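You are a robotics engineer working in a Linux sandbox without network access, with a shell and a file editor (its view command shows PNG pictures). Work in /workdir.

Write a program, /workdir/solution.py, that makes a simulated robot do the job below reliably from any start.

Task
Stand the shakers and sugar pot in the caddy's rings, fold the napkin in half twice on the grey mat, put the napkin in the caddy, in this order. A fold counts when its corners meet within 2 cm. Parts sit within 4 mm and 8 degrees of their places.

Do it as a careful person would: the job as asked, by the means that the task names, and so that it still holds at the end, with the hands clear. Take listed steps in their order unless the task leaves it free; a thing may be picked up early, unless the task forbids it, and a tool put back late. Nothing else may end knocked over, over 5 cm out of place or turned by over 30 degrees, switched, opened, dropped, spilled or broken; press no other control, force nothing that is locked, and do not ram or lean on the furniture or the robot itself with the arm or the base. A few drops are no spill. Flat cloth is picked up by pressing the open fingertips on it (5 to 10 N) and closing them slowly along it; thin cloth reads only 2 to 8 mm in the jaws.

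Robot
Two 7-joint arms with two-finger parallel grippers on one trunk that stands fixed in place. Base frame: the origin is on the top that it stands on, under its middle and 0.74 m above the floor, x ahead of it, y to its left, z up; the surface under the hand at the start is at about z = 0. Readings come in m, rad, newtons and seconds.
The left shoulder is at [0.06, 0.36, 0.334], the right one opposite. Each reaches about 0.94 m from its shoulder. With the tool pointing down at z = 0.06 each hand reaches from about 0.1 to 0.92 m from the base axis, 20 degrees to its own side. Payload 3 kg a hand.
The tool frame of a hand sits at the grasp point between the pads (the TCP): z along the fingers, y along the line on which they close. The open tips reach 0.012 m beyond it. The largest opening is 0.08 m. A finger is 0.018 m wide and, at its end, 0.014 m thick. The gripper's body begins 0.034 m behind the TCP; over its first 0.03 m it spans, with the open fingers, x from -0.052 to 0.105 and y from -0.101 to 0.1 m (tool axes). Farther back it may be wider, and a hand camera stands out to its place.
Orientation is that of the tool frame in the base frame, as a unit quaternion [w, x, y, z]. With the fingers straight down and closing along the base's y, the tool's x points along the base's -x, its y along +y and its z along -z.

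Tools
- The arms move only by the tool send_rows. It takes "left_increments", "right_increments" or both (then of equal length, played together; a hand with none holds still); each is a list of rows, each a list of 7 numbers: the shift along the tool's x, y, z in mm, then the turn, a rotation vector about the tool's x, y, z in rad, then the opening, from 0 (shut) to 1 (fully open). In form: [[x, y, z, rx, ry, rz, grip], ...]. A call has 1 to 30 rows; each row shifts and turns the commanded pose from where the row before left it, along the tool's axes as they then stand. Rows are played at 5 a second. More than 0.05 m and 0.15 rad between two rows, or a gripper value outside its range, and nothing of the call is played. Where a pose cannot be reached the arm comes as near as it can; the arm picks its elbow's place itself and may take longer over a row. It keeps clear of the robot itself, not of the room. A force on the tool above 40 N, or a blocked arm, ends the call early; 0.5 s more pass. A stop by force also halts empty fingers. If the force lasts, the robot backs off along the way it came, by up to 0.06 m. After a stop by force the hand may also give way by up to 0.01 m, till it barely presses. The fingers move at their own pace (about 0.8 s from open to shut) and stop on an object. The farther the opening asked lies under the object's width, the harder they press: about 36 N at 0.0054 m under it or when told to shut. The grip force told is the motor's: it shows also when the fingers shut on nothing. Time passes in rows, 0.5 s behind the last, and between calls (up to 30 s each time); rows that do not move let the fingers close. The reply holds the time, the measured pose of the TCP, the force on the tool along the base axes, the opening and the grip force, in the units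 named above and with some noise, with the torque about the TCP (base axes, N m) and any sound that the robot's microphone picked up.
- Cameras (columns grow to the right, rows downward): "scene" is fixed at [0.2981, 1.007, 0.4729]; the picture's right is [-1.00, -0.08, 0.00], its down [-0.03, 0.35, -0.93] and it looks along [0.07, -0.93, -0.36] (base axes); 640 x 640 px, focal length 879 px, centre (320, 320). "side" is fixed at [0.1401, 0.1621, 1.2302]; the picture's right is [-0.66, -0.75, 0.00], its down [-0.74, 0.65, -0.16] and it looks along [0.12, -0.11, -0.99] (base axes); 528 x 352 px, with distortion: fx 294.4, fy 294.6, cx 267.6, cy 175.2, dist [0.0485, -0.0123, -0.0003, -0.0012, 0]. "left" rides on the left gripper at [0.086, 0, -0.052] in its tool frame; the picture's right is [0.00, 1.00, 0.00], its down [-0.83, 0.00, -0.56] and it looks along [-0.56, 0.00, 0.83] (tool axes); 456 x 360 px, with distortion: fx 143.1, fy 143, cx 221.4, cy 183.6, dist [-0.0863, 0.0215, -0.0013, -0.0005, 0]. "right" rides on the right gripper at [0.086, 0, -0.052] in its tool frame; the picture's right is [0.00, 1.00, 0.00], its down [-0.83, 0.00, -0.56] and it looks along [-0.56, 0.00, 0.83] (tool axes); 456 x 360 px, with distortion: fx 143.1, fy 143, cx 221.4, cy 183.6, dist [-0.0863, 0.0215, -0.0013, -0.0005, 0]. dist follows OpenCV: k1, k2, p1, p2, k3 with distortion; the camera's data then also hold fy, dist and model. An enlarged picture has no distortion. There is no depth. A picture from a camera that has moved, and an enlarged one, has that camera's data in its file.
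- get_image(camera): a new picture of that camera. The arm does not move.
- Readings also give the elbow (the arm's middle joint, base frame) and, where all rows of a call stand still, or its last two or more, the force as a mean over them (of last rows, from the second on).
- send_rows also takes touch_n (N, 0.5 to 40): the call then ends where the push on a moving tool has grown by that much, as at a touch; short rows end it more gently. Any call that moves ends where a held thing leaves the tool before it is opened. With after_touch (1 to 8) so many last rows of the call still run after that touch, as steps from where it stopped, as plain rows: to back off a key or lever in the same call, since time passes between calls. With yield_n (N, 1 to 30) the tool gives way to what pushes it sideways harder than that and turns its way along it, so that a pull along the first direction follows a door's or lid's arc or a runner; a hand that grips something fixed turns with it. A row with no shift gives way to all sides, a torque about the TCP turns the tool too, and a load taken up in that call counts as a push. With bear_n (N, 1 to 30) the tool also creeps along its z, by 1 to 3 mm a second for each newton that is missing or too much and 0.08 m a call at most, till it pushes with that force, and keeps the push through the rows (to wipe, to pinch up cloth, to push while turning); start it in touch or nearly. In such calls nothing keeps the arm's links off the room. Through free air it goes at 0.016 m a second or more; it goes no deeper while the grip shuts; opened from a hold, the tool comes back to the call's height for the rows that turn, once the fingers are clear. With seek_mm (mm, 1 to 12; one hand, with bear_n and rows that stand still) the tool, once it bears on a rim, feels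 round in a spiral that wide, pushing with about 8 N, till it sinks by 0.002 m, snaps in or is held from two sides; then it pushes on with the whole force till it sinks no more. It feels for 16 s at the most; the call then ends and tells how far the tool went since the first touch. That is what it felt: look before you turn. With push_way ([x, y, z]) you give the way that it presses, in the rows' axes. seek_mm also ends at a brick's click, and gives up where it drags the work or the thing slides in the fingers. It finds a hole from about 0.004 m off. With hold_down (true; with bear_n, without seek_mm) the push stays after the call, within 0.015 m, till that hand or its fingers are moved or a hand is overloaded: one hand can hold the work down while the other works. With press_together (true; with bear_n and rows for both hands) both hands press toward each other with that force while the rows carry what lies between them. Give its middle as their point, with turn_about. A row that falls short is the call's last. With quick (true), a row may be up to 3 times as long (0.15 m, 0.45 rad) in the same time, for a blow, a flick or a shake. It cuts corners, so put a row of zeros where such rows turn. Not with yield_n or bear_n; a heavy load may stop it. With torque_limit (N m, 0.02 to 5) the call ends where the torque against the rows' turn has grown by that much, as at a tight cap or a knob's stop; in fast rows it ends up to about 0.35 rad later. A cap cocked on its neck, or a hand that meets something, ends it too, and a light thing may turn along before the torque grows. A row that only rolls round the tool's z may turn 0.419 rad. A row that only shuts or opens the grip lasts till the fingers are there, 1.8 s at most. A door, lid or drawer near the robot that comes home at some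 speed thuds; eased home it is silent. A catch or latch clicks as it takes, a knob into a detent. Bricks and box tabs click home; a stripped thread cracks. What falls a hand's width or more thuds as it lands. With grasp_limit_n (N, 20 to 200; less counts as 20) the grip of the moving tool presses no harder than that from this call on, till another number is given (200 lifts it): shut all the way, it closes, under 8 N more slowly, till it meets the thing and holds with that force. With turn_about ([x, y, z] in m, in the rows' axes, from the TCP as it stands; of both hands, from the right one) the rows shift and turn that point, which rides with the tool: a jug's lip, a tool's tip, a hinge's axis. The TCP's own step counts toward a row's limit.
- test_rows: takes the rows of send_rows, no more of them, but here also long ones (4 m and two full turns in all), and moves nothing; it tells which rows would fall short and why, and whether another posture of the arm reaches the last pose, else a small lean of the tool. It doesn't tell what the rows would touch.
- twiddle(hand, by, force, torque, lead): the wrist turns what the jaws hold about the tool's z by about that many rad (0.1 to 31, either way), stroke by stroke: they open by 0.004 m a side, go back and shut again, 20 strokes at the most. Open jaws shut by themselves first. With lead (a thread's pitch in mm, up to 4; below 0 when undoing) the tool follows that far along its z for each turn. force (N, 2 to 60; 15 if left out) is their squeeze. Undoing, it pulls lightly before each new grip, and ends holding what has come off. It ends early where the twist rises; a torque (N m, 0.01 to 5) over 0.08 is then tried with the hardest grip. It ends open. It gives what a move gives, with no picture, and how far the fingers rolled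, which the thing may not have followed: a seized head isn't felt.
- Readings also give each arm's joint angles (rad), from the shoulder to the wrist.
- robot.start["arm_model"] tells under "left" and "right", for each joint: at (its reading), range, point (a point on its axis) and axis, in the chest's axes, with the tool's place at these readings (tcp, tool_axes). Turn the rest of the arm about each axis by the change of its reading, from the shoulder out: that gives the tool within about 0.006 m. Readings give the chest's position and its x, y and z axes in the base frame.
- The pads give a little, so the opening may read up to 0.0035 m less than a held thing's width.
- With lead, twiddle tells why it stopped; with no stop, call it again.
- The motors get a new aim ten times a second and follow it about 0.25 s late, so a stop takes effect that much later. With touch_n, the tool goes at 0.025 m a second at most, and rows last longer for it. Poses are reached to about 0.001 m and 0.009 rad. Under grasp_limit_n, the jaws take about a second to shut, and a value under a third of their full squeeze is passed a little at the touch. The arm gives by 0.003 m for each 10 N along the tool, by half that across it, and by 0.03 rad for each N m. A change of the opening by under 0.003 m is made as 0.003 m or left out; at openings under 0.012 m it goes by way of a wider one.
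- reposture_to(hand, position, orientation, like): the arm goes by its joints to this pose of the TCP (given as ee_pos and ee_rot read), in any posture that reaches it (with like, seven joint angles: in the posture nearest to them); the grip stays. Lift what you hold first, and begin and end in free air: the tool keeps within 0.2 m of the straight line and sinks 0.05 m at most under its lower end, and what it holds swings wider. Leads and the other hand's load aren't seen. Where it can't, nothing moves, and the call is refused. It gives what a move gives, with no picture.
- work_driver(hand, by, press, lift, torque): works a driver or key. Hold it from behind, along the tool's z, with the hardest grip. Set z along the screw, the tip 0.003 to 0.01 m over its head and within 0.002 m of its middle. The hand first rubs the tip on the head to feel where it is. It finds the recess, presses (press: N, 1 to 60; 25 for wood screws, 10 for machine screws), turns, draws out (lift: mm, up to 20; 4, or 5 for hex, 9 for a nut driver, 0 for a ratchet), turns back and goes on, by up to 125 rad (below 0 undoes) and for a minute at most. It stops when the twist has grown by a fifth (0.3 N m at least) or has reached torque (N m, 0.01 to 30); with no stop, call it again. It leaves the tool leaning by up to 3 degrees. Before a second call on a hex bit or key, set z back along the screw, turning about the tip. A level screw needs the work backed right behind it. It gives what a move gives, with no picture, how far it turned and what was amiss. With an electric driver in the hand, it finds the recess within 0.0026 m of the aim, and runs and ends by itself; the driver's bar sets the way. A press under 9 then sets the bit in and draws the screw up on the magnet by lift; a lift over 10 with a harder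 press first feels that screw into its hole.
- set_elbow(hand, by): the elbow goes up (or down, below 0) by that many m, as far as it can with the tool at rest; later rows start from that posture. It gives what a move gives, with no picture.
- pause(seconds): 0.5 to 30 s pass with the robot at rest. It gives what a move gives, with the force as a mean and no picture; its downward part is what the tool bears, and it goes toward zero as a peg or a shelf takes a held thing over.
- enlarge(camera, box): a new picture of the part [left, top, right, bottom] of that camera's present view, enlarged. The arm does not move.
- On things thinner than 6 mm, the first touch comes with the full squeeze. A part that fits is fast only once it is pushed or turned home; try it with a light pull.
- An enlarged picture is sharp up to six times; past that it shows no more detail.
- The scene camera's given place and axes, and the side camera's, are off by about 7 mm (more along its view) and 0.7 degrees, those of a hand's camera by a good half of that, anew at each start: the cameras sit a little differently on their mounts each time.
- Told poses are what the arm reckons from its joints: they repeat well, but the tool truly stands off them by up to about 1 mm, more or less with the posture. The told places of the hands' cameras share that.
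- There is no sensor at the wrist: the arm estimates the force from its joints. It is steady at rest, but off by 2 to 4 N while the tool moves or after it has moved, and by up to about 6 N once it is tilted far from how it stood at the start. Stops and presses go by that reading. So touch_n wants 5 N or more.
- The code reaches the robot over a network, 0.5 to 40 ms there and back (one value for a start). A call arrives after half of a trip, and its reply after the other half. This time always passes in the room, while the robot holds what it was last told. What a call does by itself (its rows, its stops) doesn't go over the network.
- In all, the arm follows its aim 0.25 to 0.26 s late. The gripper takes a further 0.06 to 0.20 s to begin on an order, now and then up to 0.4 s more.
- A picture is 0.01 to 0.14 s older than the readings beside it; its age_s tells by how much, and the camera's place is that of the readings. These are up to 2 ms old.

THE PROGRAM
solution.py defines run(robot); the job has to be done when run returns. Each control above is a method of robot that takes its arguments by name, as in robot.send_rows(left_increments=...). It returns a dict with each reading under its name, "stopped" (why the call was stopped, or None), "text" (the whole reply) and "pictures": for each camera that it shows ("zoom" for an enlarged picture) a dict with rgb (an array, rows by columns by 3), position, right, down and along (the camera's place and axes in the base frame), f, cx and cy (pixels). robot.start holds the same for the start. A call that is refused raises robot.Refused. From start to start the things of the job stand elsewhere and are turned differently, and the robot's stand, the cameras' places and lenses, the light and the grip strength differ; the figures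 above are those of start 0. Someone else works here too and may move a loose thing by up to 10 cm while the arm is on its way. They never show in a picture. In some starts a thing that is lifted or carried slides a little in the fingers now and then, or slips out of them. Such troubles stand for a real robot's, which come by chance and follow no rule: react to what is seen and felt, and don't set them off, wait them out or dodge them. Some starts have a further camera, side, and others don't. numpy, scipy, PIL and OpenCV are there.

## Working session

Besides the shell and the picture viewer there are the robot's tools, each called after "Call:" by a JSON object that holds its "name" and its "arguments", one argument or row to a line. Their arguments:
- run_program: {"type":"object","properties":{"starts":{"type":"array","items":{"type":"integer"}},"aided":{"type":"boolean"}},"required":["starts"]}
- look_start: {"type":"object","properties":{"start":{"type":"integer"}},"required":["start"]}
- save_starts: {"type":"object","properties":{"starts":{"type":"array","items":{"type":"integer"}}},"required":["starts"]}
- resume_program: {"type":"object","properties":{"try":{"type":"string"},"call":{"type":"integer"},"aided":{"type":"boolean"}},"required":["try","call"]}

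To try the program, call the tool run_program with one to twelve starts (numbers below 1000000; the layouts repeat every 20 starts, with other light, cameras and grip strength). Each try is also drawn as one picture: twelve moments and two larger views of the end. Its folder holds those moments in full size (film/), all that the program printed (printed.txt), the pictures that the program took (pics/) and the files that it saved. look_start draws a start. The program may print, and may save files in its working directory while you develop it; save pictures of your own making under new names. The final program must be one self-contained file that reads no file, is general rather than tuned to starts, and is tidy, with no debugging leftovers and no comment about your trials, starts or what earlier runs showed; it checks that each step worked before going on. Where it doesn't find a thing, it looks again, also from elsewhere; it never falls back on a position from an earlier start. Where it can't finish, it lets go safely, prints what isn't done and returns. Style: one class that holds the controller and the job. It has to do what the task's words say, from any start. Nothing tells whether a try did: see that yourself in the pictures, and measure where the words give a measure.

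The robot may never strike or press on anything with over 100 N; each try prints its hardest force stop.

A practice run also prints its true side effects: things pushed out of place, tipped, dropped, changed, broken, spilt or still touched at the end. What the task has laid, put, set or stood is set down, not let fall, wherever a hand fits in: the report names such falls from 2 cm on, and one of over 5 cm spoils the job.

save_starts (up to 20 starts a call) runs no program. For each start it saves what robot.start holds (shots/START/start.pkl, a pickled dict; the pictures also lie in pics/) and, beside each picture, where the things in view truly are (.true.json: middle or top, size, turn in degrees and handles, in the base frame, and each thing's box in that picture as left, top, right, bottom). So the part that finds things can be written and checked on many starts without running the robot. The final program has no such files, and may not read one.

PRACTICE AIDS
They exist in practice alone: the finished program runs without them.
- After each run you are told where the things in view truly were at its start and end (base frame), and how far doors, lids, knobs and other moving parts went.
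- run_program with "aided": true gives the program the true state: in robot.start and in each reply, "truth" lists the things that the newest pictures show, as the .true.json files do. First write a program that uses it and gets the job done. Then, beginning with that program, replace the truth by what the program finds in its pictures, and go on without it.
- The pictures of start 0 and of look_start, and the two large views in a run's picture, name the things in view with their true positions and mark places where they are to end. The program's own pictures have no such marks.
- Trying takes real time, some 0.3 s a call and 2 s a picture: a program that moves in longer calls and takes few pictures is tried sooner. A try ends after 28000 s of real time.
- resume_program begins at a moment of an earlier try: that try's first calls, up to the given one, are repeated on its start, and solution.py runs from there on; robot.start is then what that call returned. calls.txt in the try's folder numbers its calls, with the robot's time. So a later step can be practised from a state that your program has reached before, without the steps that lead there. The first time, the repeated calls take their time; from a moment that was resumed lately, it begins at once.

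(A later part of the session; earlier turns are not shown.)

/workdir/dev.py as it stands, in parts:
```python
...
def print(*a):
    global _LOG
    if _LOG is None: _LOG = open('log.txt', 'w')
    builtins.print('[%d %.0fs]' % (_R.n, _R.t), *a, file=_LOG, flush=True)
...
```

Call:
{"name": "run_program", "arguments": {
  "starts": [236,237,238,239,240,241,242,243,244,245,246,247]
}}

```text
start 236: the program ran to its end; ended at 443 s after 202 calls; force stops 0; side effects: none; picture: runs/163_start236/film.png
truly, at the start (base frame, m): shaker middle [0.283, 0.231, 0.037], turned 97.0 degrees; shaker middle [0.336, 0.282, 0.037], turned 86.0 degrees; sugar pot middle [0.38, 0.358, 0.037], turned 58.0 degrees; napkin middle [0.276, 0.108, 0.014], its own corners [[0.219, 0.187, 0.001], [0.19, 0.031, 0.001], [0.351, 0.022, 0.001], [0.353, 0.205, 0.001]], 30% lying open; grey mat top [0.4, -0.285, 0.0], turned 90.0 degrees; caddy top [0.575, 0.125, 0.005], turned 90.0 degrees; caddy middle [0.544, 0.125, 0.013], turned 90.0 degrees
truly, at the end (base frame, m): shaker middle [0.427, 0.203, 0.042], turned 105.0 degrees; shaker middle [0.427, 0.046, 0.042], turned 71.0 degrees; sugar pot middle [0.428, 0.124, 0.042], turned 44.0 degrees; napkin middle [0.578, 0.136, 0.012], its own corners [[0.503, 0.05, 0.008], [0.499, 0.057, 0.007], [0.486, 0.061, 0.012], [0.496, 0.061, 0.012]], 25% lying open; grey mat top [0.4, -0.285, 0.0], turned 90.0 degrees; caddy top [0.575, 0.125, 0.005], turned 90.0 degrees; pink t-shirt middle [0.287, -0.716, 0.033], its own corners (two of the hem, then the upper outer ends) [[0.271, -0.763, 0.001], [0.274, -0.698, 0.001], [0.27, -0.63, 0.001], [0.326, -0.78, 0.001]], the middle of its top edge [0.284, -0.672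, 0.04], 18% lying open; folded purple t-shirt middle [0.541, -0.694, 0.052], turned -90.0 degrees; folded purple t-shirt middle [0.547, -0.7, 0.031], turned -89.0 degrees; folded purple t-shirt middle [0.55, -0.695, 0.01], turned -91.0 degrees
Trouble: stopped in row 7 (right hand): the held thing left the tool; the commanded pose is now the measured one

start 237: the program ran to its end; ended at 328 s after 169 calls; force stops 0; side effects: none; picture: runs/163_start237/film.png
truly, at the start (base frame, m): shaker middle [0.285, 0.312, 0.037], turned 127.0 degrees; shaker middle [0.307, 0.252, 0.037], turned 102.0 degrees; sugar pot middle [0.408, 0.34, 0.037], turned 72.0 degrees; napkin middle [0.276, 0.108, 0.014], its own corners [[0.219, 0.187, 0.001], [0.19, 0.031, 0.001], [0.351, 0.022, 0.001], [0.353, 0.205, 0.001]], 30% lying open; grey mat top [0.4, -0.285, 0.0], turned 90.0 degrees; caddy top [0.575, 0.125, 0.005], turned 90.0 degrees; caddy middle [0.544, 0.125, 0.013], turned 90.0 degrees
truly, at the end (base frame, m): shaker middle [0.427, 0.204, 0.042], turned 172.0 degrees; shaker middle [0.427, 0.048, 0.042], turned 57.0 degrees; sugar pot middle [0.427, 0.126, 0.042], turned 73.0 degrees; napkin middle [0.587, 0.131, 0.012], its own corners [[0.521, 0.034, 0.008], [0.514, 0.052, 0.006], [0.51, 0.041, 0.012], [0.519, 0.043, 0.019]], 25% lying open; grey mat top [0.4, -0.285, 0.0], turned 90.0 degrees; caddy top [0.575, 0.125, 0.005], turned 90.0 degrees; pink t-shirt middle [0.287, -0.716, 0.033], its own corners (two of the hem, then the upper outer ends) [[0.271, -0.763, 0.001], [0.274, -0.698, 0.001], [0.27, -0.63, 0.001], [0.326, -0.78, 0.001]], the middle of its top edge [0.284, -0.672, 0.04], 18% lying open; folded purple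 t-shirt middle [0.541, -0.694, 0.052], turned -90.0 degrees; folded purple t-shirt middle [0.547, -0.7, 0.031], turned -89.0 degrees; folded purple t-shirt middle [0.55, -0.695, 0.01], turned -91.0 degrees
Trouble: stopped in row 1 (left hand): the arm was blocked (arm near the other arm); the commanded pose is now the measured one

start 238: the program ran to its end; ended at 356 s after 173 calls; force stops 0; side effects: none; picture: runs/163_start238/film.png
truly, at the start (base frame, m): shaker middle [0.084, 0.174, 0.037], turned 84.0 degrees; shaker middle [0.333, 0.239, 0.037], turned 96.0 degrees; sugar pot middle [0.33, 0.323, 0.037], turned 101.0 degrees; napkin middle [0.276, 0.108, 0.014], its own corners [[0.219, 0.187, 0.001], [0.19, 0.031, 0.001], [0.351, 0.022, 0.001], [0.353, 0.205, 0.001]], 30% lying open; grey mat top [0.4, -0.285, 0.0], turned 90.0 degrees; caddy top [0.575, 0.125, 0.005], turned 90.0 degrees; caddy middle [0.544, 0.125, 0.013], turned 90.0 degrees
truly, at the end (base frame, m): shaker middle [0.428, 0.202, 0.042], turned 38.0 degrees; shaker middle [0.428, 0.048, 0.042], turned 81.0 degrees; sugar pot middle [0.427, 0.125, 0.042], turned 86.0 degrees; napkin middle [0.586, 0.138, 0.013], its own corners [[0.516, 0.045, 0.006], [0.513, 0.062, 0.006], [0.506, 0.05, 0.008], [0.517, 0.053, 0.018]], 24% lying open; grey mat top [0.4, -0.285, 0.0], turned 90.0 degrees; caddy top [0.575, 0.125, 0.005], turned 90.0 degrees; pink t-shirt middle [0.287, -0.716, 0.033], its own corners (two of the hem, then the upper outer ends) [[0.271, -0.763, 0.001], [0.274, -0.698, 0.001], [0.27, -0.63, 0.001], [0.326, -0.78, 0.001]], the middle of its top edge [0.284, -0.672, 0.04], 18% lying open; folded purple t-shirt middle [0.541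, -0.694, 0.052], turned -90.0 degrees; folded purple t-shirt middle [0.547, -0.7, 0.031], turned -89.0 degrees; folded purple t-shirt middle [0.55, -0.695, 0.01], turned -91.0 degrees

start 239: the program ran to its end; ended at 357 s after 178 calls; force stops 0; side effects: none; picture: runs/163_start239/film.png
truly, at the start (base frame, m): shaker middle [0.257, 0.33, 0.037], turned 62.0 degrees; shaker middle [0.253, 0.26, 0.037], turned 97.0 degrees; sugar pot middle [0.367, 0.325, 0.037], turned 73.0 degrees; napkin middle [0.276, 0.108, 0.014], its own corners [[0.219, 0.187, 0.001], [0.19, 0.031, 0.001], [0.351, 0.022, 0.001], [0.353, 0.205, 0.001]], 30% lying open; grey mat top [0.4, -0.285, 0.0], turned 90.0 degrees; caddy top [0.575, 0.125, 0.005], turned 90.0 degrees; caddy middle [0.544, 0.125, 0.013], turned 90.0 degrees
truly, at the end (base frame, m): shaker middle [0.428, 0.048, 0.042], turned 77.0 degrees; shaker middle [0.427, 0.204, 0.042], turned 172.0 degrees; sugar pot middle [0.427, 0.125, 0.042], turned 59.0 degrees; napkin middle [0.583, 0.133, 0.012], its own corners [[0.504, 0.048, 0.008], [0.502, 0.067, 0.006], [0.495, 0.057, 0.008], [0.503, 0.058, 0.017]], 24% lying open; grey mat top [0.4, -0.285, 0.0], turned 90.0 degrees; caddy top [0.575, 0.125, 0.005], turned 90.0 degrees; pink t-shirt middle [0.287, -0.716, 0.033], its own corners (two of the hem, then the upper outer ends) [[0.271, -0.763, 0.001], [0.274, -0.698, 0.001], [0.27, -0.63, 0.001], [0.326, -0.78, 0.001]], the middle of its top edge [0.284, -0.672, 0.04], 18% lying open; folded purple t-shirt middle [0.541, -0.694, 0.052], turned -90.0 degrees; folded purple t-shirt middle [0.547, -0.7, 0.031], turned -89.0 degrees; folded purple t-shirt middle [0.55, -0.696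, 0.01], turned -91.0 degrees

start 240: the program ran to its end; ended at 388 s after 181 calls; force stops 0; side effects: none; picture: runs/163_start240/film.png
truly, at the start (base frame, m): shaker middle [0.137, 0.21, 0.037], turned 102.0 degrees; shaker middle [0.464, 0.287, 0.037], turned 108.0 degrees; sugar pot middle [0.249, 0.316, 0.037], turned 91.0 degrees; napkin middle [0.276, 0.108, 0.014], its own corners [[0.219, 0.187, 0.001], [0.19, 0.031, 0.001], [0.351, 0.022, 0.001], [0.353, 0.205, 0.001]], 30% lying open; grey mat top [0.4, -0.285, 0.0], turned 90.0 degrees; caddy top [0.575, 0.125, 0.005], turned 90.0 degrees; caddy middle [0.544, 0.125, 0.013], turned 90.0 degrees
truly, at the end (base frame, m): shaker middle [0.427, 0.204, 0.042], turned 72.0 degrees; shaker middle [0.428, 0.047, 0.042], turned 63.0 degrees; sugar pot middle [0.427, 0.125, 0.042], turned 0.0 degrees; napkin middle [0.574, 0.137, 0.012], its own corners [[0.5, 0.055, 0.007], [0.492, 0.066, 0.006], [0.477, 0.07, 0.006], [0.487, 0.065, 0.008]], 25% lying open; grey mat top [0.4, -0.285, 0.0], turned 90.0 degrees; caddy top [0.575, 0.125, 0.005], turned 90.0 degrees; pink t-shirt middle [0.287, -0.716, 0.033], its own corners (two of the hem, then the upper outer ends) [[0.271, -0.763, 0.001], [0.274, -0.698, 0.001], [0.27, -0.63, 0.001], [0.326, -0.78, 0.001]], the middle of its top edge [0.284, -0.672, 0.04], 18% lying open; folded purple t-shirt middle [0.541, -0.694, 0.052], turned -90.0 degrees; folded purple t-shirt middle [0.547, -0.7, 0.031], turned -89.0 degrees; folded purple t-shirt middle [0.55, -0.695, 0.01], turned -91.0 degrees
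Not done: the napkin is in the caddy, but its corners seem 2.6 cm apart

start 241: the program ran to its end; ended at 369 s after 172 calls; force stops 0; side effects: none; picture: runs/163_start241/film.png
truly, at the start (base frame, m): shaker middle [0.232, 0.28, 0.037], turned 112.0 degrees; shaker middle [0.421, 0.312, 0.037], turned 122.0 degrees; sugar pot middle [0.34, 0.346, 0.037], turned 117.0 degrees; napkin middle [0.276, 0.108, 0.014], its own corners [[0.219, 0.187, 0.001], [0.19, 0.031, 0.001], [0.351, 0.022, 0.001], [0.353, 0.205, 0.001]], 30% lying open; grey mat top [0.4, -0.285, 0.0], turned 90.0 degrees; caddy top [0.575, 0.125, 0.005], turned 90.0 degrees; caddy middle [0.544, 0.125, 0.013], turned 90.0 degrees
truly, at the end (base frame, m): shaker middle [0.428, 0.204, 0.042], turned 158.0 degrees; shaker middle [0.429, 0.047, 0.042], turned 92.0 degrees; sugar pot middle [0.427, 0.124, 0.042], turned 102.0 degrees; napkin middle [0.587, 0.141, 0.013], its own corners [[0.514, 0.048, 0.008], [0.516, 0.059, 0.007], [0.513, 0.051, 0.009], [0.524, 0.056, 0.015]], 24% lying open; grey mat top [0.4, -0.285, 0.0], turned 90.0 degrees; caddy top [0.575, 0.125, 0.005], turned 90.0 degrees; pink t-shirt middle [0.287, -0.716, 0.033], its own corners (two of the hem, then the upper outer ends) [[0.271, -0.763, 0.001], [0.274, -0.698, 0.001], [0.27, -0.63, 0.001], [0.326, -0.78, 0.001]], the middle of its top edge [0.284, -0.672, 0.04], 18% lying open; folded purple t-shirt middle [0.541, -0.694, 0.052], turned -90.0 degrees; folded purple t-shirt middle [0.547, -0.7, 0.031], turned -89.0 degrees; folded purple t-shirt middle [0.55, -0.696, 0.01], turned -91.0 degrees

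start 242: the program ran to its end; ended at 399 s after 187 calls; force stops 0; side effects: none; picture: runs/163_start242/film.png
truly, at the start (base frame, m): shaker middle [0.093, 0.122, 0.037], turned 121.0 degrees; shaker middle [0.362, 0.236, 0.037], turned 91.0 degrees; sugar pot middle [0.284, 0.255, 0.037], turned 125.0 degrees; napkin middle [0.276, 0.108, 0.014], its own corners [[0.219, 0.187, 0.001], [0.19, 0.031, 0.001], [0.351, 0.022, 0.001], [0.353, 0.205, 0.001]], 30% lying open; grey mat top [0.4, -0.285, 0.0], turned 90.0 degrees; caddy top [0.575, 0.125, 0.005], turned 90.0 degrees; caddy middle [0.544, 0.125, 0.013], turned 90.0 degrees
truly, at the end (base frame, m): shaker middle [0.428, 0.202, 0.042], turned -60.0 degrees; shaker middle [0.428, 0.047, 0.042], turned 66.0 degrees; sugar pot middle [0.428, 0.125, 0.042], turned 66.0 degrees; napkin middle [0.589, 0.14, 0.014], its own corners [[0.516, 0.052, 0.006], [0.516, 0.063, 0.007], [0.514, 0.05, 0.007], [0.524, 0.056, 0.013]], 23% lying open; grey mat top [0.4, -0.285, 0.0], turned 90.0 degrees; caddy top [0.575, 0.125, 0.005], turned 90.0 degrees; pink t-shirt middle [0.287, -0.716, 0.033], its own corners (two of the hem, then the upper outer ends) [[0.271, -0.763, 0.001], [0.274, -0.698, 0.001], [0.27, -0.63, 0.001], [0.326, -0.78, 0.001]], the middle of its top edge [0.284, -0.672, 0.04], 18% lying open; folded purple t-shirt middle [0.541, -0.694, 0.052], turned -90.0 degrees; folded purple t-shirt middle [0.547, -0.7, 0.031], turned -89.0 degrees; folded purple t-shirt middle [0.55, -0.695, 0.01], turned -91.0 degrees
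Trouble: stopped in row 4 (left hand): the held thing left the tool; the commanded pose is now the measured one

start 243: the program ran to its end; ended at 350 s after 169 calls; force stops 0; side effects: none; picture: runs/163_start243/film.png
truly, at the start (base frame, m): shaker middle [0.132, 0.166, 0.037], turned 78.0 degrees; shaker middle [0.346, 0.255, 0.037], turned 122.0 degrees; sugar pot middle [0.369, 0.357, 0.037], turned 122.0 degrees; napkin middle [0.276, 0.108, 0.014], its own corners [[0.219, 0.187, 0.001], [0.19, 0.031, 0.001], [0.351, 0.022, 0.001], [0.353, 0.205, 0.001]], 30% lying open; grey mat top [0.4, -0.285, 0.0], turned 90.0 degrees; caddy top [0.575, 0.125, 0.005], turned 90.0 degrees; caddy middle [0.544, 0.125, 0.013], turned 90.0 degrees
truly, at the end (base frame, m): shaker middle [0.429, 0.203, 0.042], turned 48.0 degrees; shaker middle [0.428, 0.047, 0.042], turned 93.0 degrees; sugar pot middle [0.428, 0.125, 0.042], turned 121.0 degrees; napkin middle [0.591, 0.143, 0.012], its own corners [[0.532, 0.05, 0.006], [0.53, 0.058, 0.007], [0.518, 0.049, 0.013], [0.531, 0.053, 0.01]], 24% lying open; grey mat top [0.4, -0.285, 0.0], turned 90.0 degrees; caddy top [0.575, 0.125, 0.005], turned 90.0 degrees; pink t-shirt middle [0.287, -0.716, 0.033], its own corners (two of the hem, then the upper outer ends) [[0.271, -0.763, 0.001], [0.274, -0.698, 0.001], [0.27, -0.63, 0.001], [0.326, -0.78, 0.001]], the middle of its top edge [0.284, -0.672, 0.04], 18% lying open; folded purple t-shirt middle [0.541, -0.694, 0.052], turned -90.0 degrees; folded purple t-shirt middle [0.547, -0.7, 0.031], turned -89.0 degrees; folded purple t-shirt middle [0.55, -0.696, 0.01], turned -91.0 degrees

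start 244: the program ran to its end; ended at 413 s after 200 calls; force stops 0; side effects: none; picture: runs/163_start244/film.png
truly, at the start (base frame, m): shaker middle [0.144, 0.21, 0.037], turned 123.0 degrees; shaker middle [0.272, 0.238, 0.037], turned 83.0 degrees; sugar pot middle [0.324, 0.335, 0.037], turned 128.0 degrees; napkin middle [0.276, 0.108, 0.014], its own corners [[0.219, 0.187, 0.001], [0.19, 0.031, 0.001], [0.351, 0.022, 0.001], [0.353, 0.205, 0.001]], 30% lying open; grey mat top [0.4, -0.285, 0.0], turned 90.0 degrees; caddy top [0.575, 0.125, 0.005], turned 90.0 degrees; caddy middle [0.544, 0.125, 0.013], turned 90.0 degrees
truly, at the end (base frame, m): shaker middle [0.429, 0.203, 0.042], turned 80.0 degrees; shaker middle [0.428, 0.047, 0.042], turned 68.0 degrees; sugar pot middle [0.428, 0.125, 0.042], turned 144.0 degrees; napkin middle [0.589, 0.136, 0.012], its own corners [[0.524, 0.037, 0.008], [0.523, 0.054, 0.007], [0.516, 0.044, 0.01], [0.529, 0.046, 0.012]], 24% lying open; grey mat top [0.4, -0.285, 0.0], turned 90.0 degrees; caddy top [0.575, 0.125, 0.005], turned 90.0 degrees; pink t-shirt middle [0.287, -0.716, 0.033], its own corners (two of the hem, then the upper outer ends) [[0.271, -0.763, 0.001], [0.274, -0.698, 0.001], [0.27, -0.63, 0.001], [0.326, -0.78, 0.001]], the middle of its top edge [0.284, -0.672, 0.04], 18% lying open; folded purple t-shirt middle [0.541, -0.694, 0.052], turned -90.0 degrees; folded purple t-shirt middle [0.547, -0.7, 0.031], turned -89.0 degrees; folded purple t-shirt middle [0.55, -0.695, 0.01], turned -91.0 degrees
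Trouble: stopped in row 4 (right hand): the held thing left the tool; the commanded pose is now the measured one
Trouble: stopped in row 4 (right hand): the held thing left the tool; the commanded pose is now the measured one

start 245: the program ran to its end; ended at 392 s after 187 calls; force stops 0; side effects: none; picture: runs/163_start245/film.png
truly, at the start (base frame, m): shaker middle [0.239, 0.242, 0.037], turned 112.0 degrees; shaker middle [0.349, 0.246, 0.037], turned 105.0 degrees; sugar pot middle [0.331, 0.344, 0.037], turned 70.0 degrees; napkin middle [0.276, 0.108, 0.014], its own corners [[0.219, 0.187, 0.001], [0.19, 0.031, 0.001], [0.351, 0.022, 0.001], [0.353, 0.205, 0.001]], 30% lying open; grey mat top [0.4, -0.285, 0.0], turned 90.0 degrees; caddy top [0.575, 0.125, 0.005], turned 90.0 degrees; caddy middle [0.544, 0.125, 0.013], turned 90.0 degrees
truly, at the end (base frame, m): shaker middle [0.427, 0.202, 0.042], turned 68.0 degrees; shaker middle [0.428, 0.048, 0.042], turned 91.0 degrees; sugar pot middle [0.428, 0.124, 0.042], turned 61.0 degrees; napkin middle [0.585, 0.144, 0.012], its own corners [[0.504, 0.068, 0.006], [0.506, 0.075, 0.007], [0.494, 0.069, 0.013], [0.503, 0.075, 0.017]], 24% lying open; grey mat top [0.4, -0.285, 0.0], turned 90.0 degrees; caddy top [0.575, 0.125, 0.005], turned 90.0 degrees; pink t-shirt middle [0.287, -0.716, 0.033], its own corners (two of the hem, then the upper outer ends) [[0.271, -0.763, 0.001], [0.274, -0.698, 0.001], [0.27, -0.63, 0.001], [0.326, -0.78, 0.001]], the middle of its top edge [0.284, -0.672, 0.04], 18% lying open; folded purple t-shirt middle [0.541, -0.694, 0.052], turned -90.0 degrees; folded purple t-shirt middle [0.547, -0.7, 0.031], turned -89.0 degrees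; folded purple t-shirt middle [0.55, -0.695, 0.01], turned -91.0 degrees
Trouble: stopped in row 4 (right hand): the held thing left the tool; the commanded pose is now the measured one

start 246: the program ran to its end; ended at 394 s after 190 calls; force stops 1, the hardest at 40 N; side effects: none; picture: runs/163_start246/film.png
truly, at the start (base frame, m): shaker middle [0.125, 0.162, 0.037], turned 93.0 degrees; shaker middle [0.314, 0.233, 0.037], turned 103.0 degrees; sugar pot middle [0.402, 0.348, 0.037], turned 111.0 degrees; napkin middle [0.276, 0.108, 0.014], its own corners [[0.219, 0.187, 0.001], [0.19, 0.031, 0.001], [0.351, 0.022, 0.001], [0.353, 0.205, 0.001]], 30% lying open; grey mat top [0.4, -0.285, 0.0], turned 90.0 degrees; caddy top [0.575, 0.125, 0.005], turned 90.0 degrees; caddy middle [0.544, 0.125, 0.013], turned 90.0 degrees
truly, at the end (base frame, m): shaker middle [0.427, 0.203, 0.042], turned 62.0 degrees; shaker middle [0.427, 0.048, 0.042], turned 89.0 degrees; sugar pot middle [0.427, 0.126, 0.042], turned 69.0 degrees; napkin middle [0.588, 0.142, 0.011], its own corners [[0.522, 0.047, 0.008], [0.522, 0.054, 0.008], [0.513, 0.054, 0.011], [0.523, 0.057, 0.016]], 25% lying open; grey mat top [0.4, -0.285, 0.0], turned 90.0 degrees; caddy top [0.575, 0.125, 0.005], turned 90.0 degrees; pink t-shirt middle [0.287, -0.716, 0.033], its own corners (two of the hem, then the upper outer ends) [[0.271, -0.763, 0.001], [0.274, -0.698, 0.001], [0.27, -0.63, 0.001], [0.326, -0.78, 0.001]], the middle of its top edge [0.284, -0.672, 0.04], 18% lying open; folded purple t-shirt middle [0.541, -0.694, 0.052], turned -90.0 degrees; folded purple t-shirt middle [0.547, -0.7, 0.031], turned -89.0 degrees; folded purple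 t-shirt middle [0.55, -0.695, 0.01], turned -91.0 degrees
Trouble: stopped in row 11 (left hand): the held thing left the tool; the commanded pose is now the measured one
Trouble: stopped in row 10 (left hand): the force on the tool passed its limit at 40 N (the readings are from after the stop); the commanded pose is now the measured one

start 247: the program ran to its end; ended at 373 s after 175 calls; force stops 0; side effects: none; picture: runs/163_start247/film.png
truly, at the start (base frame, m): shaker middle [0.125, 0.198, 0.037], turned 65.0 degrees; shaker middle [0.417, 0.291, 0.037], turned 123.0 degrees; sugar pot middle [0.284, 0.267, 0.037], turned 100.0 degrees; napkin middle [0.276, 0.108, 0.014], its own corners [[0.219, 0.187, 0.001], [0.19, 0.031, 0.001], [0.351, 0.022, 0.001], [0.353, 0.205, 0.001]], 30% lying open; grey mat top [0.4, -0.285, 0.0], turned 90.0 degrees; caddy top [0.575, 0.125, 0.005], turned 90.0 degrees; caddy middle [0.544, 0.125, 0.013], turned 90.0 degrees
truly, at the end (base frame, m): shaker middle [0.429, 0.202, 0.042], turned 20.0 degrees; shaker middle [0.427, 0.048, 0.042], turned 108.0 degrees; sugar pot middle [0.429, 0.124, 0.042], turned 40.0 degrees; napkin middle [0.59, 0.136, 0.013], its own corners [[0.533, 0.036, 0.009], [0.529, 0.05, 0.006], [0.523, 0.041, 0.012], [0.532, 0.044, 0.018]], 24% lying open; grey mat top [0.4, -0.285, 0.0], turned 90.0 degrees; caddy top [0.575, 0.125, 0.005], turned 90.0 degrees; pink t-shirt middle [0.287, -0.716, 0.033], its own corners (two of the hem, then the upper outer ends) [[0.271, -0.763, 0.001], [0.274, -0.698, 0.001], [0.27, -0.63, 0.001], [0.326, -0.78, 0.001]], the middle of its top edge [0.284, -0.672, 0.04], 18% lying open; folded purple t-shirt middle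 [0.541, -0.694, 0.052], turned -90.0 degrees; folded purple t-shirt middle [0.547, -0.7, 0.031], turned -89.0 degrees; folded purple t-shirt middle [0.55, -0.695, 0.01], turned -91.0 degrees
```

```bash
cd /workdir && cp solution.py fallback_163.py && rm -rf src_163 && cp -r src src_163 && python3 - <<'E'
import numpy as np, itertools
C={236:[[0.503, 0.05, 0.008], [0.499, 0.057, 0.007], [0.486, 0.061, 0.012], [0.496, 0.061, 0.012]],
237:[[0.521, 0.034, 0.008], [0.514, 0.052, 0.006], [0.51, 0.041, 0.012], [0.519, 0.043, 0.019]],
238:[[0.516, 0.045, 0.006], [0.513, 0.062, 0.006], [0.506, 0.05, 0.008], [0.517, 0.053, 0.018]],
239:[[0.504, 0.048, 0.008], [0.502, 0.067, 0.006], [0.495, 0.057, 0.008], [0.503, 0.058, 0.017]],
240:[[0.5, 0.055, 0.007], [0.492, 0.066, 0.006], [0.477, 0.07, 0.006], [0.487, 0.065, 0.008]],
241:[[0.514, 0.048, 0.008], [0.516, 0.059, 0.007], [0.513, 0.051, 0.009], [0.524, 0.056, 0.015]],
242:[[0.516, 0.052, 0.006], [0.516, 0.063, 0.007], [0.514, 0.05, 0.007], [0.524, 0.056, 0.013]],
243:[[0.532, 0.05, 0.006], [0.53, 0.058, 0.007], [0.518, 0.049, 0.013], [0.531, 0.053, 0.01]],
244:[[0.524, 0.037, 0.008], [0.523, 0.054, 0.007], [0.516, 0.044, 0.01], [0.529, 0.046, 0.012]],
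245:[[0.504, 0.068, 0.006], [0.506, 0.075, 0.007], [0.494, 0.069, 0.013], [0.503, 0.075, 0.017]],
246:[[0.522, 0.047, 0.008], [0.522, 0.054, 0.008], [0.513, 0.054, 0.011], [0.523, 0.057, 0.016]],
247:[[0.533, 0.036, 0.009], [0.529, 0.05, 0.006], [0.523, 0.041, 0.012], [0.532, 0.044, 0.018]]}
for k,c in C.items():
    c=np.array(c)*1000
    d=[np.linalg.norm(c[i]-c[j]) for i,j in itertools.combinations(range(4),2)]
    print(k, round(max(d),1), np.round(d))
E
for s in 236 237 240 242 244 245 246; do echo == $s; cat runs/163_start$s/printed.txt | head -20; done; grep -n "force on the tool passed" -B6 -A4 runs/163_start246/calls.txt | cut -c1-260
```

```text
236 20.6 [ 8. 21. 14. 14.  7. 10.]
237 19.4 [19. 14. 14. 13. 17. 12.]
238 17.3 [17. 11. 14. 14. 16. 15.]
239 19.2 [19. 13. 13. 12. 14. 12.]
240 27.5 [14. 27. 16. 16.  5. 11.]
241 14.6 [11.  3. 15.  9. 12. 13.]
242 13.2 [11.  3. 11. 13. 12. 13.]
243 16.2 [ 8. 16.  5. 16.  6. 14.]
244 17.1 [17. 11. 11. 13. 11. 13.]
245 14.7 [ 7. 12. 13. 15. 10. 12.]
246 12.8 [ 7. 12. 13.  9.  9. 12.]
247 14.9 [15. 12. 12. 12. 14. 11.]
== 236
Trouble: stopped in row 7 (right hand): the held thing left the tool; the commanded pose is now the measured one
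== 237
Trouble: stopped in row 1 (left hand): the arm was blocked (arm near the other arm); the commanded pose is now the measured one
== 240
Not done: the napkin is in the caddy, but its corners seem 2.6 cm apart
== 242
Trouble: stopped in row 4 (left hand): the held thing left the tool; the commanded pose is now the measured one
== 244
Trouble: stopped in row 4 (right hand): the held thing left the tool; the commanded pose is now the measured one
Trouble: stopped in row 4 (right hand): the held thing left the tool; the commanded pose is now the measured one
== 245
Trouble: stopped in row 4 (right hand): the held thing left the tool; the commanded pose is now the measured one
== 246
Trouble: stopped in row 11 (left hand): the held thing left the tool; the commanded pose is now the measured one
Trouble: stopped in row 10 (left hand): the force on the tool passed its limit at 40 N (the readings are from after the stop); the commanded pose is now the measured one
```

View /workdir/runs/163_start246/film.png

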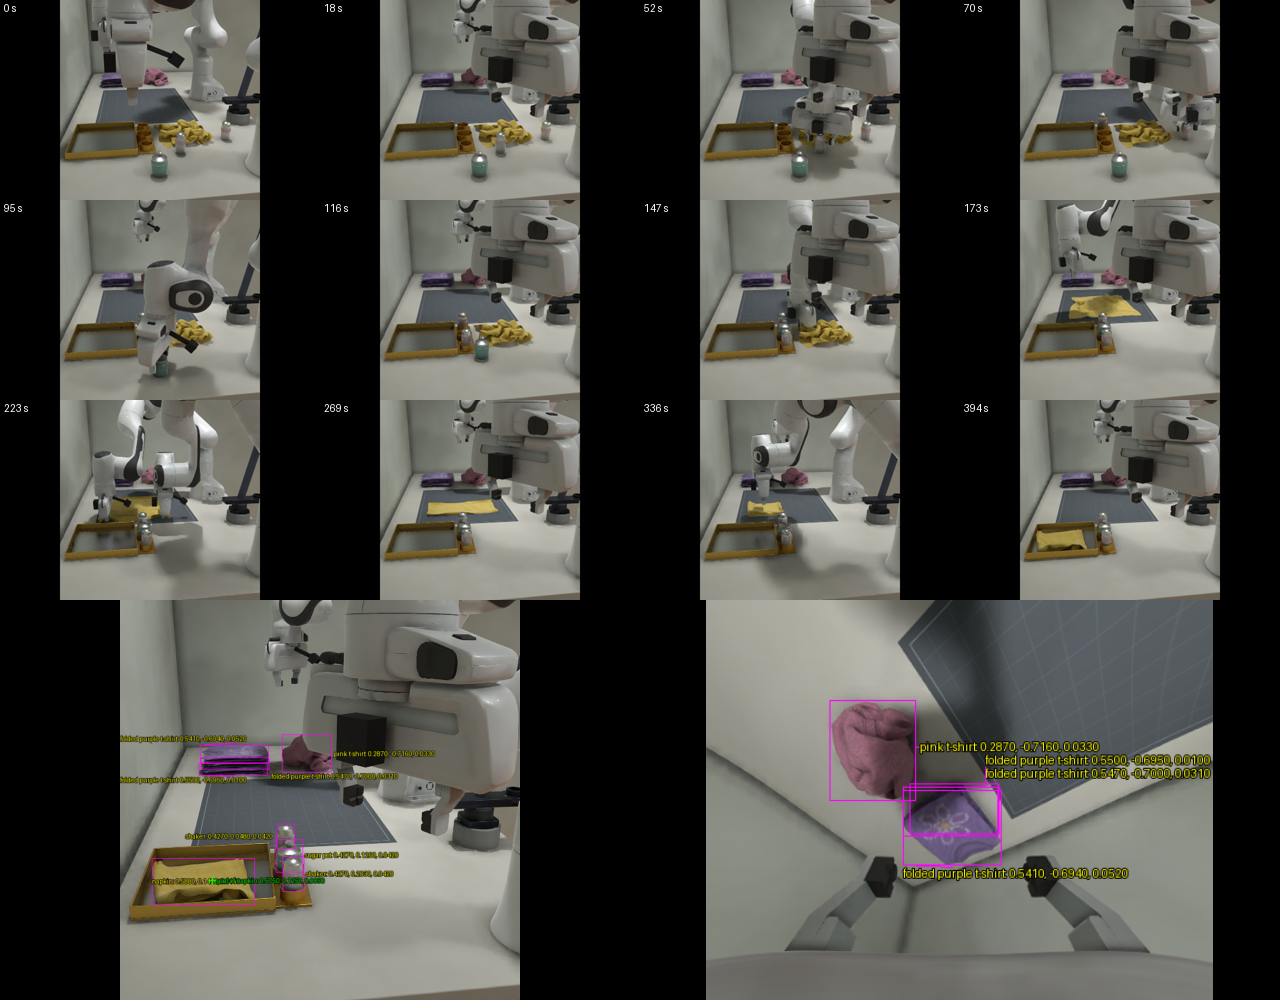

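```bash
cd /workdir && ls runs/163_start237 && head -c 600 runs/163_start237/calls.txt; echo; grep -n -i "block\|stopp" runs/163_start237/calls.txt | cut -c1-300; grep -n -i "stopp\|left the" runs/163_start246/calls.txt | cut -c1-300;  grep -n -i "stopp\|left the" runs/163_start24[245]/calls.txt runs/163_start236/calls.txt | cut -c1-300; cat src/60_ctrl.py
```

```text
calls.txt
film
film.png
pics
printed.txt
solution.py
1 2.1 s send_rows
2 3.7 s reposture_to
3 6.2 s send_rows
4 6.2 s enlarge
5 8.0 s send_rows
6 8.0 s enlarge
7 10.2 s send_rows
8 10.2 s enlarge
9 13.6 s send_rows
10 13.6 s enlarge
11 17.7 s send_rows
12 19.0 s reposture_to
13 23.1 s send_rows
14 23.1 s enlarge
15 26.4 s send_rows
16 26.4 s enlarge
17 30.7 s send_rows
18 35.0 s send_rows
19 35.0 s enlarge
20 35.2 s enlarge
21 37.3 s send_rows
22 37.3 s enlarge
23 39.4 s send_rows
24 39.4 s enlarge
25 45.6 s test_rows
26 48.9 s send_rows
27 48.9 s enlarge
28 50.4 s send_rows
29 52.9 s send_rows
30 54.4 s send_rows
31 58.1 s send_rows
32 58.1 s e


class CaddyJob:
    """The controller of the two arms and their cameras, and the steps of the job."""

    def __init__(self, robot):
        self.robot = robot
        self.reading = start = robot.start
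        self.opening = {hand: FULL_OPENING for hand in HANDS}
        self.shoulder = {hand: np.add(start["arm_model"][hand]["point"][0], start["chest position"]) for hand in HANDS}
        self.lens = {hand: (start["pictures"][hand], *self.pose(hand)) for hand in HANDS}
        self.mount = {hand: np.zeros(6) for hand in HANDS}
        self.mat = self.caddy = self.napkin = None
        self.loose, self.held = [], []
        self.filled = set()
        self.folds = self.turns = 0
        self.tried = []
        self.stretched = False
        self.spread = 0.0

    # ------------------------------------------------------------ moving

    def position(self, hand):
        return np.array(self.reading[hand + "_ee_pos"])

    def rotation(self, hand):
        return Rotation.from_quat(np.roll(self.reading[hand + "_ee_rot"], -1))

    def width(self, hand):
        return self.reading[hand + "_grip_width"]

    def bearing(self, hand, place):
        """The direction in which a place lies from the hand's shoulder."""
        return heading(place[:2] - self.shoulder[hand][:2])

    def wrist_turn(self, hand, place, yaw):
        """How far the wrist is turned from the middle of its range with the hand's back facing yaw."""
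        return wrap(yaw - self.bearing(hand, place) - WRIST_MIDDLE[hand])

    def reaches(self, hand, position, rotation):
        """A quick estimate of whether the arm can take a pose."""
        wrist = backed_off(position, rotation, 0.207) - self.shoulder[hand]
        turn = self.wrist_turn(hand, position, yaw_of(rotation))
        return length(wrist) < 0.79 and length(wrist[:2]) > 0.33 and abs(turn) < WRIST_RANGE

    def rows_for(self, paths, step, turn):
        """Rows that take hands together through waypoints (position, rotation, opening), and where each row ends.

        None keeps a part of a waypoint as it was.
        """
        now = {hand: (*self.pose(hand), self.opening[hand]) for hand in paths}
        rows, places = ({hand: [] for hand in paths} for _ in range(2))
        for leg in zip(*paths.values()):
            goal = {hand: [old if new is None else new for old, new in zip(now[hand], (*point, None, None))]
                    for hand, point in zip(paths, leg)}
            shift = {hand: goal[hand][0] - now[hand][0] for hand in paths}
            swing = {hand: (now[hand][1].inv() * goal[hand][1]).as_rotvec() for hand in paths}
            count = int(np.ceil(max(max(length(shift[hand]) / step, length(swing[hand]) / turn, 1) for hand in paths)))
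            for hand in paths:
                for k, opening in enumerate(np.linspace(now[hand][2], goal[hand][2], count + 1)[1:]):
                    rotation = now[hand][1] * Rotation.from_rotvec(swing[hand] * k / count)
                    rows[hand].append([*rotation.inv().apply(shift[hand]) * 1000 / count, *swing[hand] / count,
                                       np.clip(opening / FULL_OPENING, 0, 1)])
                    places[hand].append(now[hand][0] + shift[hand] * (k + 1) / count)
            now = goal
        return {hand: np.array(rows[hand]) for hand in paths}, places

    def move(self, paths, step=0.045, turn=0.14, **options):
        """Play waypoints. Returns whether an asked-for touch ended the move; any other stop is an error."""
        rows, places = self.rows_for(paths, step, turn)
        for first in range(0, len(next(iter(rows.values()))), 30):
            part = {hand: rows[hand][first:first + 30] for hand in paths}
            self.reading = self.robot.send_rows(**{hand + "_increments": part[hand].tolist() for hand in paths},
                                                **options)
            self.opening.update({hand: part[hand][-1, 6] * FULL_OPENING for hand in paths})
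            stopped = self.reading["stopped"]
            if stopped and "as was asked" in stopped:
                return True
            if stopped:
                raise RuntimeError(stopped)
            if any(length(self.position(hand) - places[hand][first:first + 30][-1]) > 0.012 for hand in paths):
                raise RuntimeError("an arm fell short of its aim")
        return False

    def route(self, hand, start, end, height):
        """Poses from one to another: up to a height, across with the wrist turning inside its range, and down."""
        shoulder = self.shoulder[hand]
        first, last = (at(position, max(position[2], height)) for position, _ in (start, end))
        yaws = [self.bearing(hand, position) + WRIST_MIDDLE[hand] + self.wrist_turn(hand, position, yaw_of(rotation))
                for position, rotation in (start, end)]
        leans = [Rotation.from_euler("z", -yaw) * rotation for yaw, (_, rotation) in zip(yaws, (start, end))]
        halfway = Rotation.from_euler("z", np.mean(yaws)) * Rotation.concatenate(leans).mean()
        middle = (first + last) / 2 - shoulder
        middle[:2] *= max(1.0, min(0.42, *(length((p - shoulder)[:2]) for p in (first, last))) / length(middle[:2]))
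        return [(first, start[1]), (shoulder + middle, halfway), (last, end[1]), end]

    def pose(self, hand):
        return self.position(hand), self.rotation(hand)

    def travel(self, hand, position, rotation, opening=None, height=CLEAR_HEIGHT, step=0.045):
        up, across, *down = self.route(hand, self.pose(hand), (position, rotation), height)
        self.move({hand: [up, (*across, opening), *down]}, step)

    def lower(self, hand, height, force=6):
        """Go straight down toward a height until the tool or its load touches; whether it did."""
        return self.move({hand: [(at(self.position(hand), height),)]}, touch_n=force)

    def feasible(self, paths):
        rows, _ = self.rows_for(paths, 0.2, 0.6)
        reply = self.robot.test_rows(**{hand + "_increments": rows[hand].tolist() for hand in paths})
        return "fall short" not in reply["text"]

    def set_opening(self, openings, **options):
        self.move({hand: [(None, None, opening)] * 3 for hand, opening in openings.items()}, **options)

    def attempt(self, action, *arguments, **options):
        """Run a step; whether it went through without trouble."""
        try:
            action(*arguments, **options)
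        except (RuntimeError, self.robot.Refused) as trouble:
            print(f"Trouble: {trouble}")
            return False
        return True

    def rest(self, hand):
        """Take a hand to its own side and see to it that the elbow stands upright there."""
        outward = 0.6 if hand == "left" else -0.6
        position, rotation = at(self.shoulder[hand][:2] + 0.38 * direction(outward), 0.3), pointing_down(outward)
        there = (length(self.position(hand) - position) < 0.02
                 or self.attempt(self.travel, hand, position, rotation, FULL_OPENING))
        if not there or np.abs(self.reading[hand + "_joint angles"])[[2, 4]].max() > 0.3:
            turn = self.wrist_turn(hand, position, yaw_of(rotation)) + WRIST_MIDDLE[hand]
            mirror = -1.0 if hand == "left" else 1.0
            self.reading = self.robot.reposture_to(
                hand=hand, position=position.tolist(), orientation=np.roll(rotation.as_quat(), 1).tolist(),
                like=[mirror * self.bearing(hand, position), 0.0, 0.0, 2.4, 0.0, 0.9, -mirror * turn])

    def park(self, hand):
        """Take a hand out of the other's way; if the other bars it, that one goes first."""
        if not self.attempt(self.rest, hand):
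            self.rest(OTHER[hand])
            self.rest(hand)

    def park_both(self):
        for hand in sorted(HANDS, key=lambda hand: self.position(hand)[1] * (1 if hand == "right" else -1)):
            self.attempt(self.park, hand)

    # ------------------------------------------------------------ looking

    def look(self, hand, centre, half, top=0.0):
        """An enlarged view, by a hand's camera, of the box round a place on the table."""
        picture, position, rotation = self.lens[hand]
        points = np.array([at(centre[:2] + half * np.array([x, y]), z)
                           for x in (-1, 0, 1) for y in (-1, 0, 1) for z in (0.0, top)])
        as_at_start = position + (rotation * self.rotation(hand).inv()).apply(points - self.position(hand))
        lens = make_view(picture)
        rays = np.clip((project(lens, as_at_start) - lens["centre"]) / lens["f"], -2, 2)
        square = (rays ** 2).sum(1, keepdims=True)
        distortion = 1 + picture["dist"][0] * square + picture["dist"][1] * square ** 2
        pixels = lens["centre"] + lens["f"] * rays * distortion
        size = np.array(picture["rgb"].shape[1::-1])
        low = np.clip(pixels.min(0), 0, size - 40)
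        box = np.r_[low, np.clip(pixels.max(0), low + 40, size)]
        zoom = self.robot.enlarge(camera=hand, box=box.astype(int).tolist())["pictures"]["zoom"]
        return make_view(zoom, self.mount[hand])

    def look_from_above(self, hand, centre, half, shift=(0.05, 0.0), yaw=0.0, pitch=0.3, top=0.0):
        self.travel(hand, at(centre[:2] + np.array(shift), 0.33), pointing_down(yaw, pitch), FULL_OPENING)
        return self.look(hand, centre, half, top)

    def find_workplace(self):
        """Find the mat."""
        self.park("left")
        for centre in ((0.4, -0.25), (0.42, -0.15), (0.4, -0.05), (0.4, -0.45), (0.35, 0.1)):
            mat = find_mat(self.look_from_above("right", np.array(centre), 0.45))
            if mat is not None and self.calibrate(mat):
                return
        raise RuntimeError("the mat wasn't found")

    def calibrate(self, mat):
        """Learn from the mat's edges where it is and how the hands' cameras are mounted; whether that worked."""
        pictures = []
        for hand, shift, yaw, pitch in (("right", (0.1, -0.11), 0.0, 0.45), ("right", (0.1, 0.13), 0.0, 0.35),
                                        ("right", (0.05, 0.08), np.pi / 2, 0.45), ("left", (0.02, 0.23), 0.0, 0.3),
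                                        ("left", (0.02, 0.13), -np.pi / 2, 0.3)):
            if hand == "left":
                self.park("right")
            view = self.look_from_above(hand, mat, mat[3:] / 2 + 0.05, shift, yaw, pitch)
            pictures.append((hand, view["picture"]))
        self.park("left")
        mat, mount, share = fit_mounts(pictures, mat)
        if share > 0.4:
            self.mat, self.mount = mat, mount
        return share > 0.4
```

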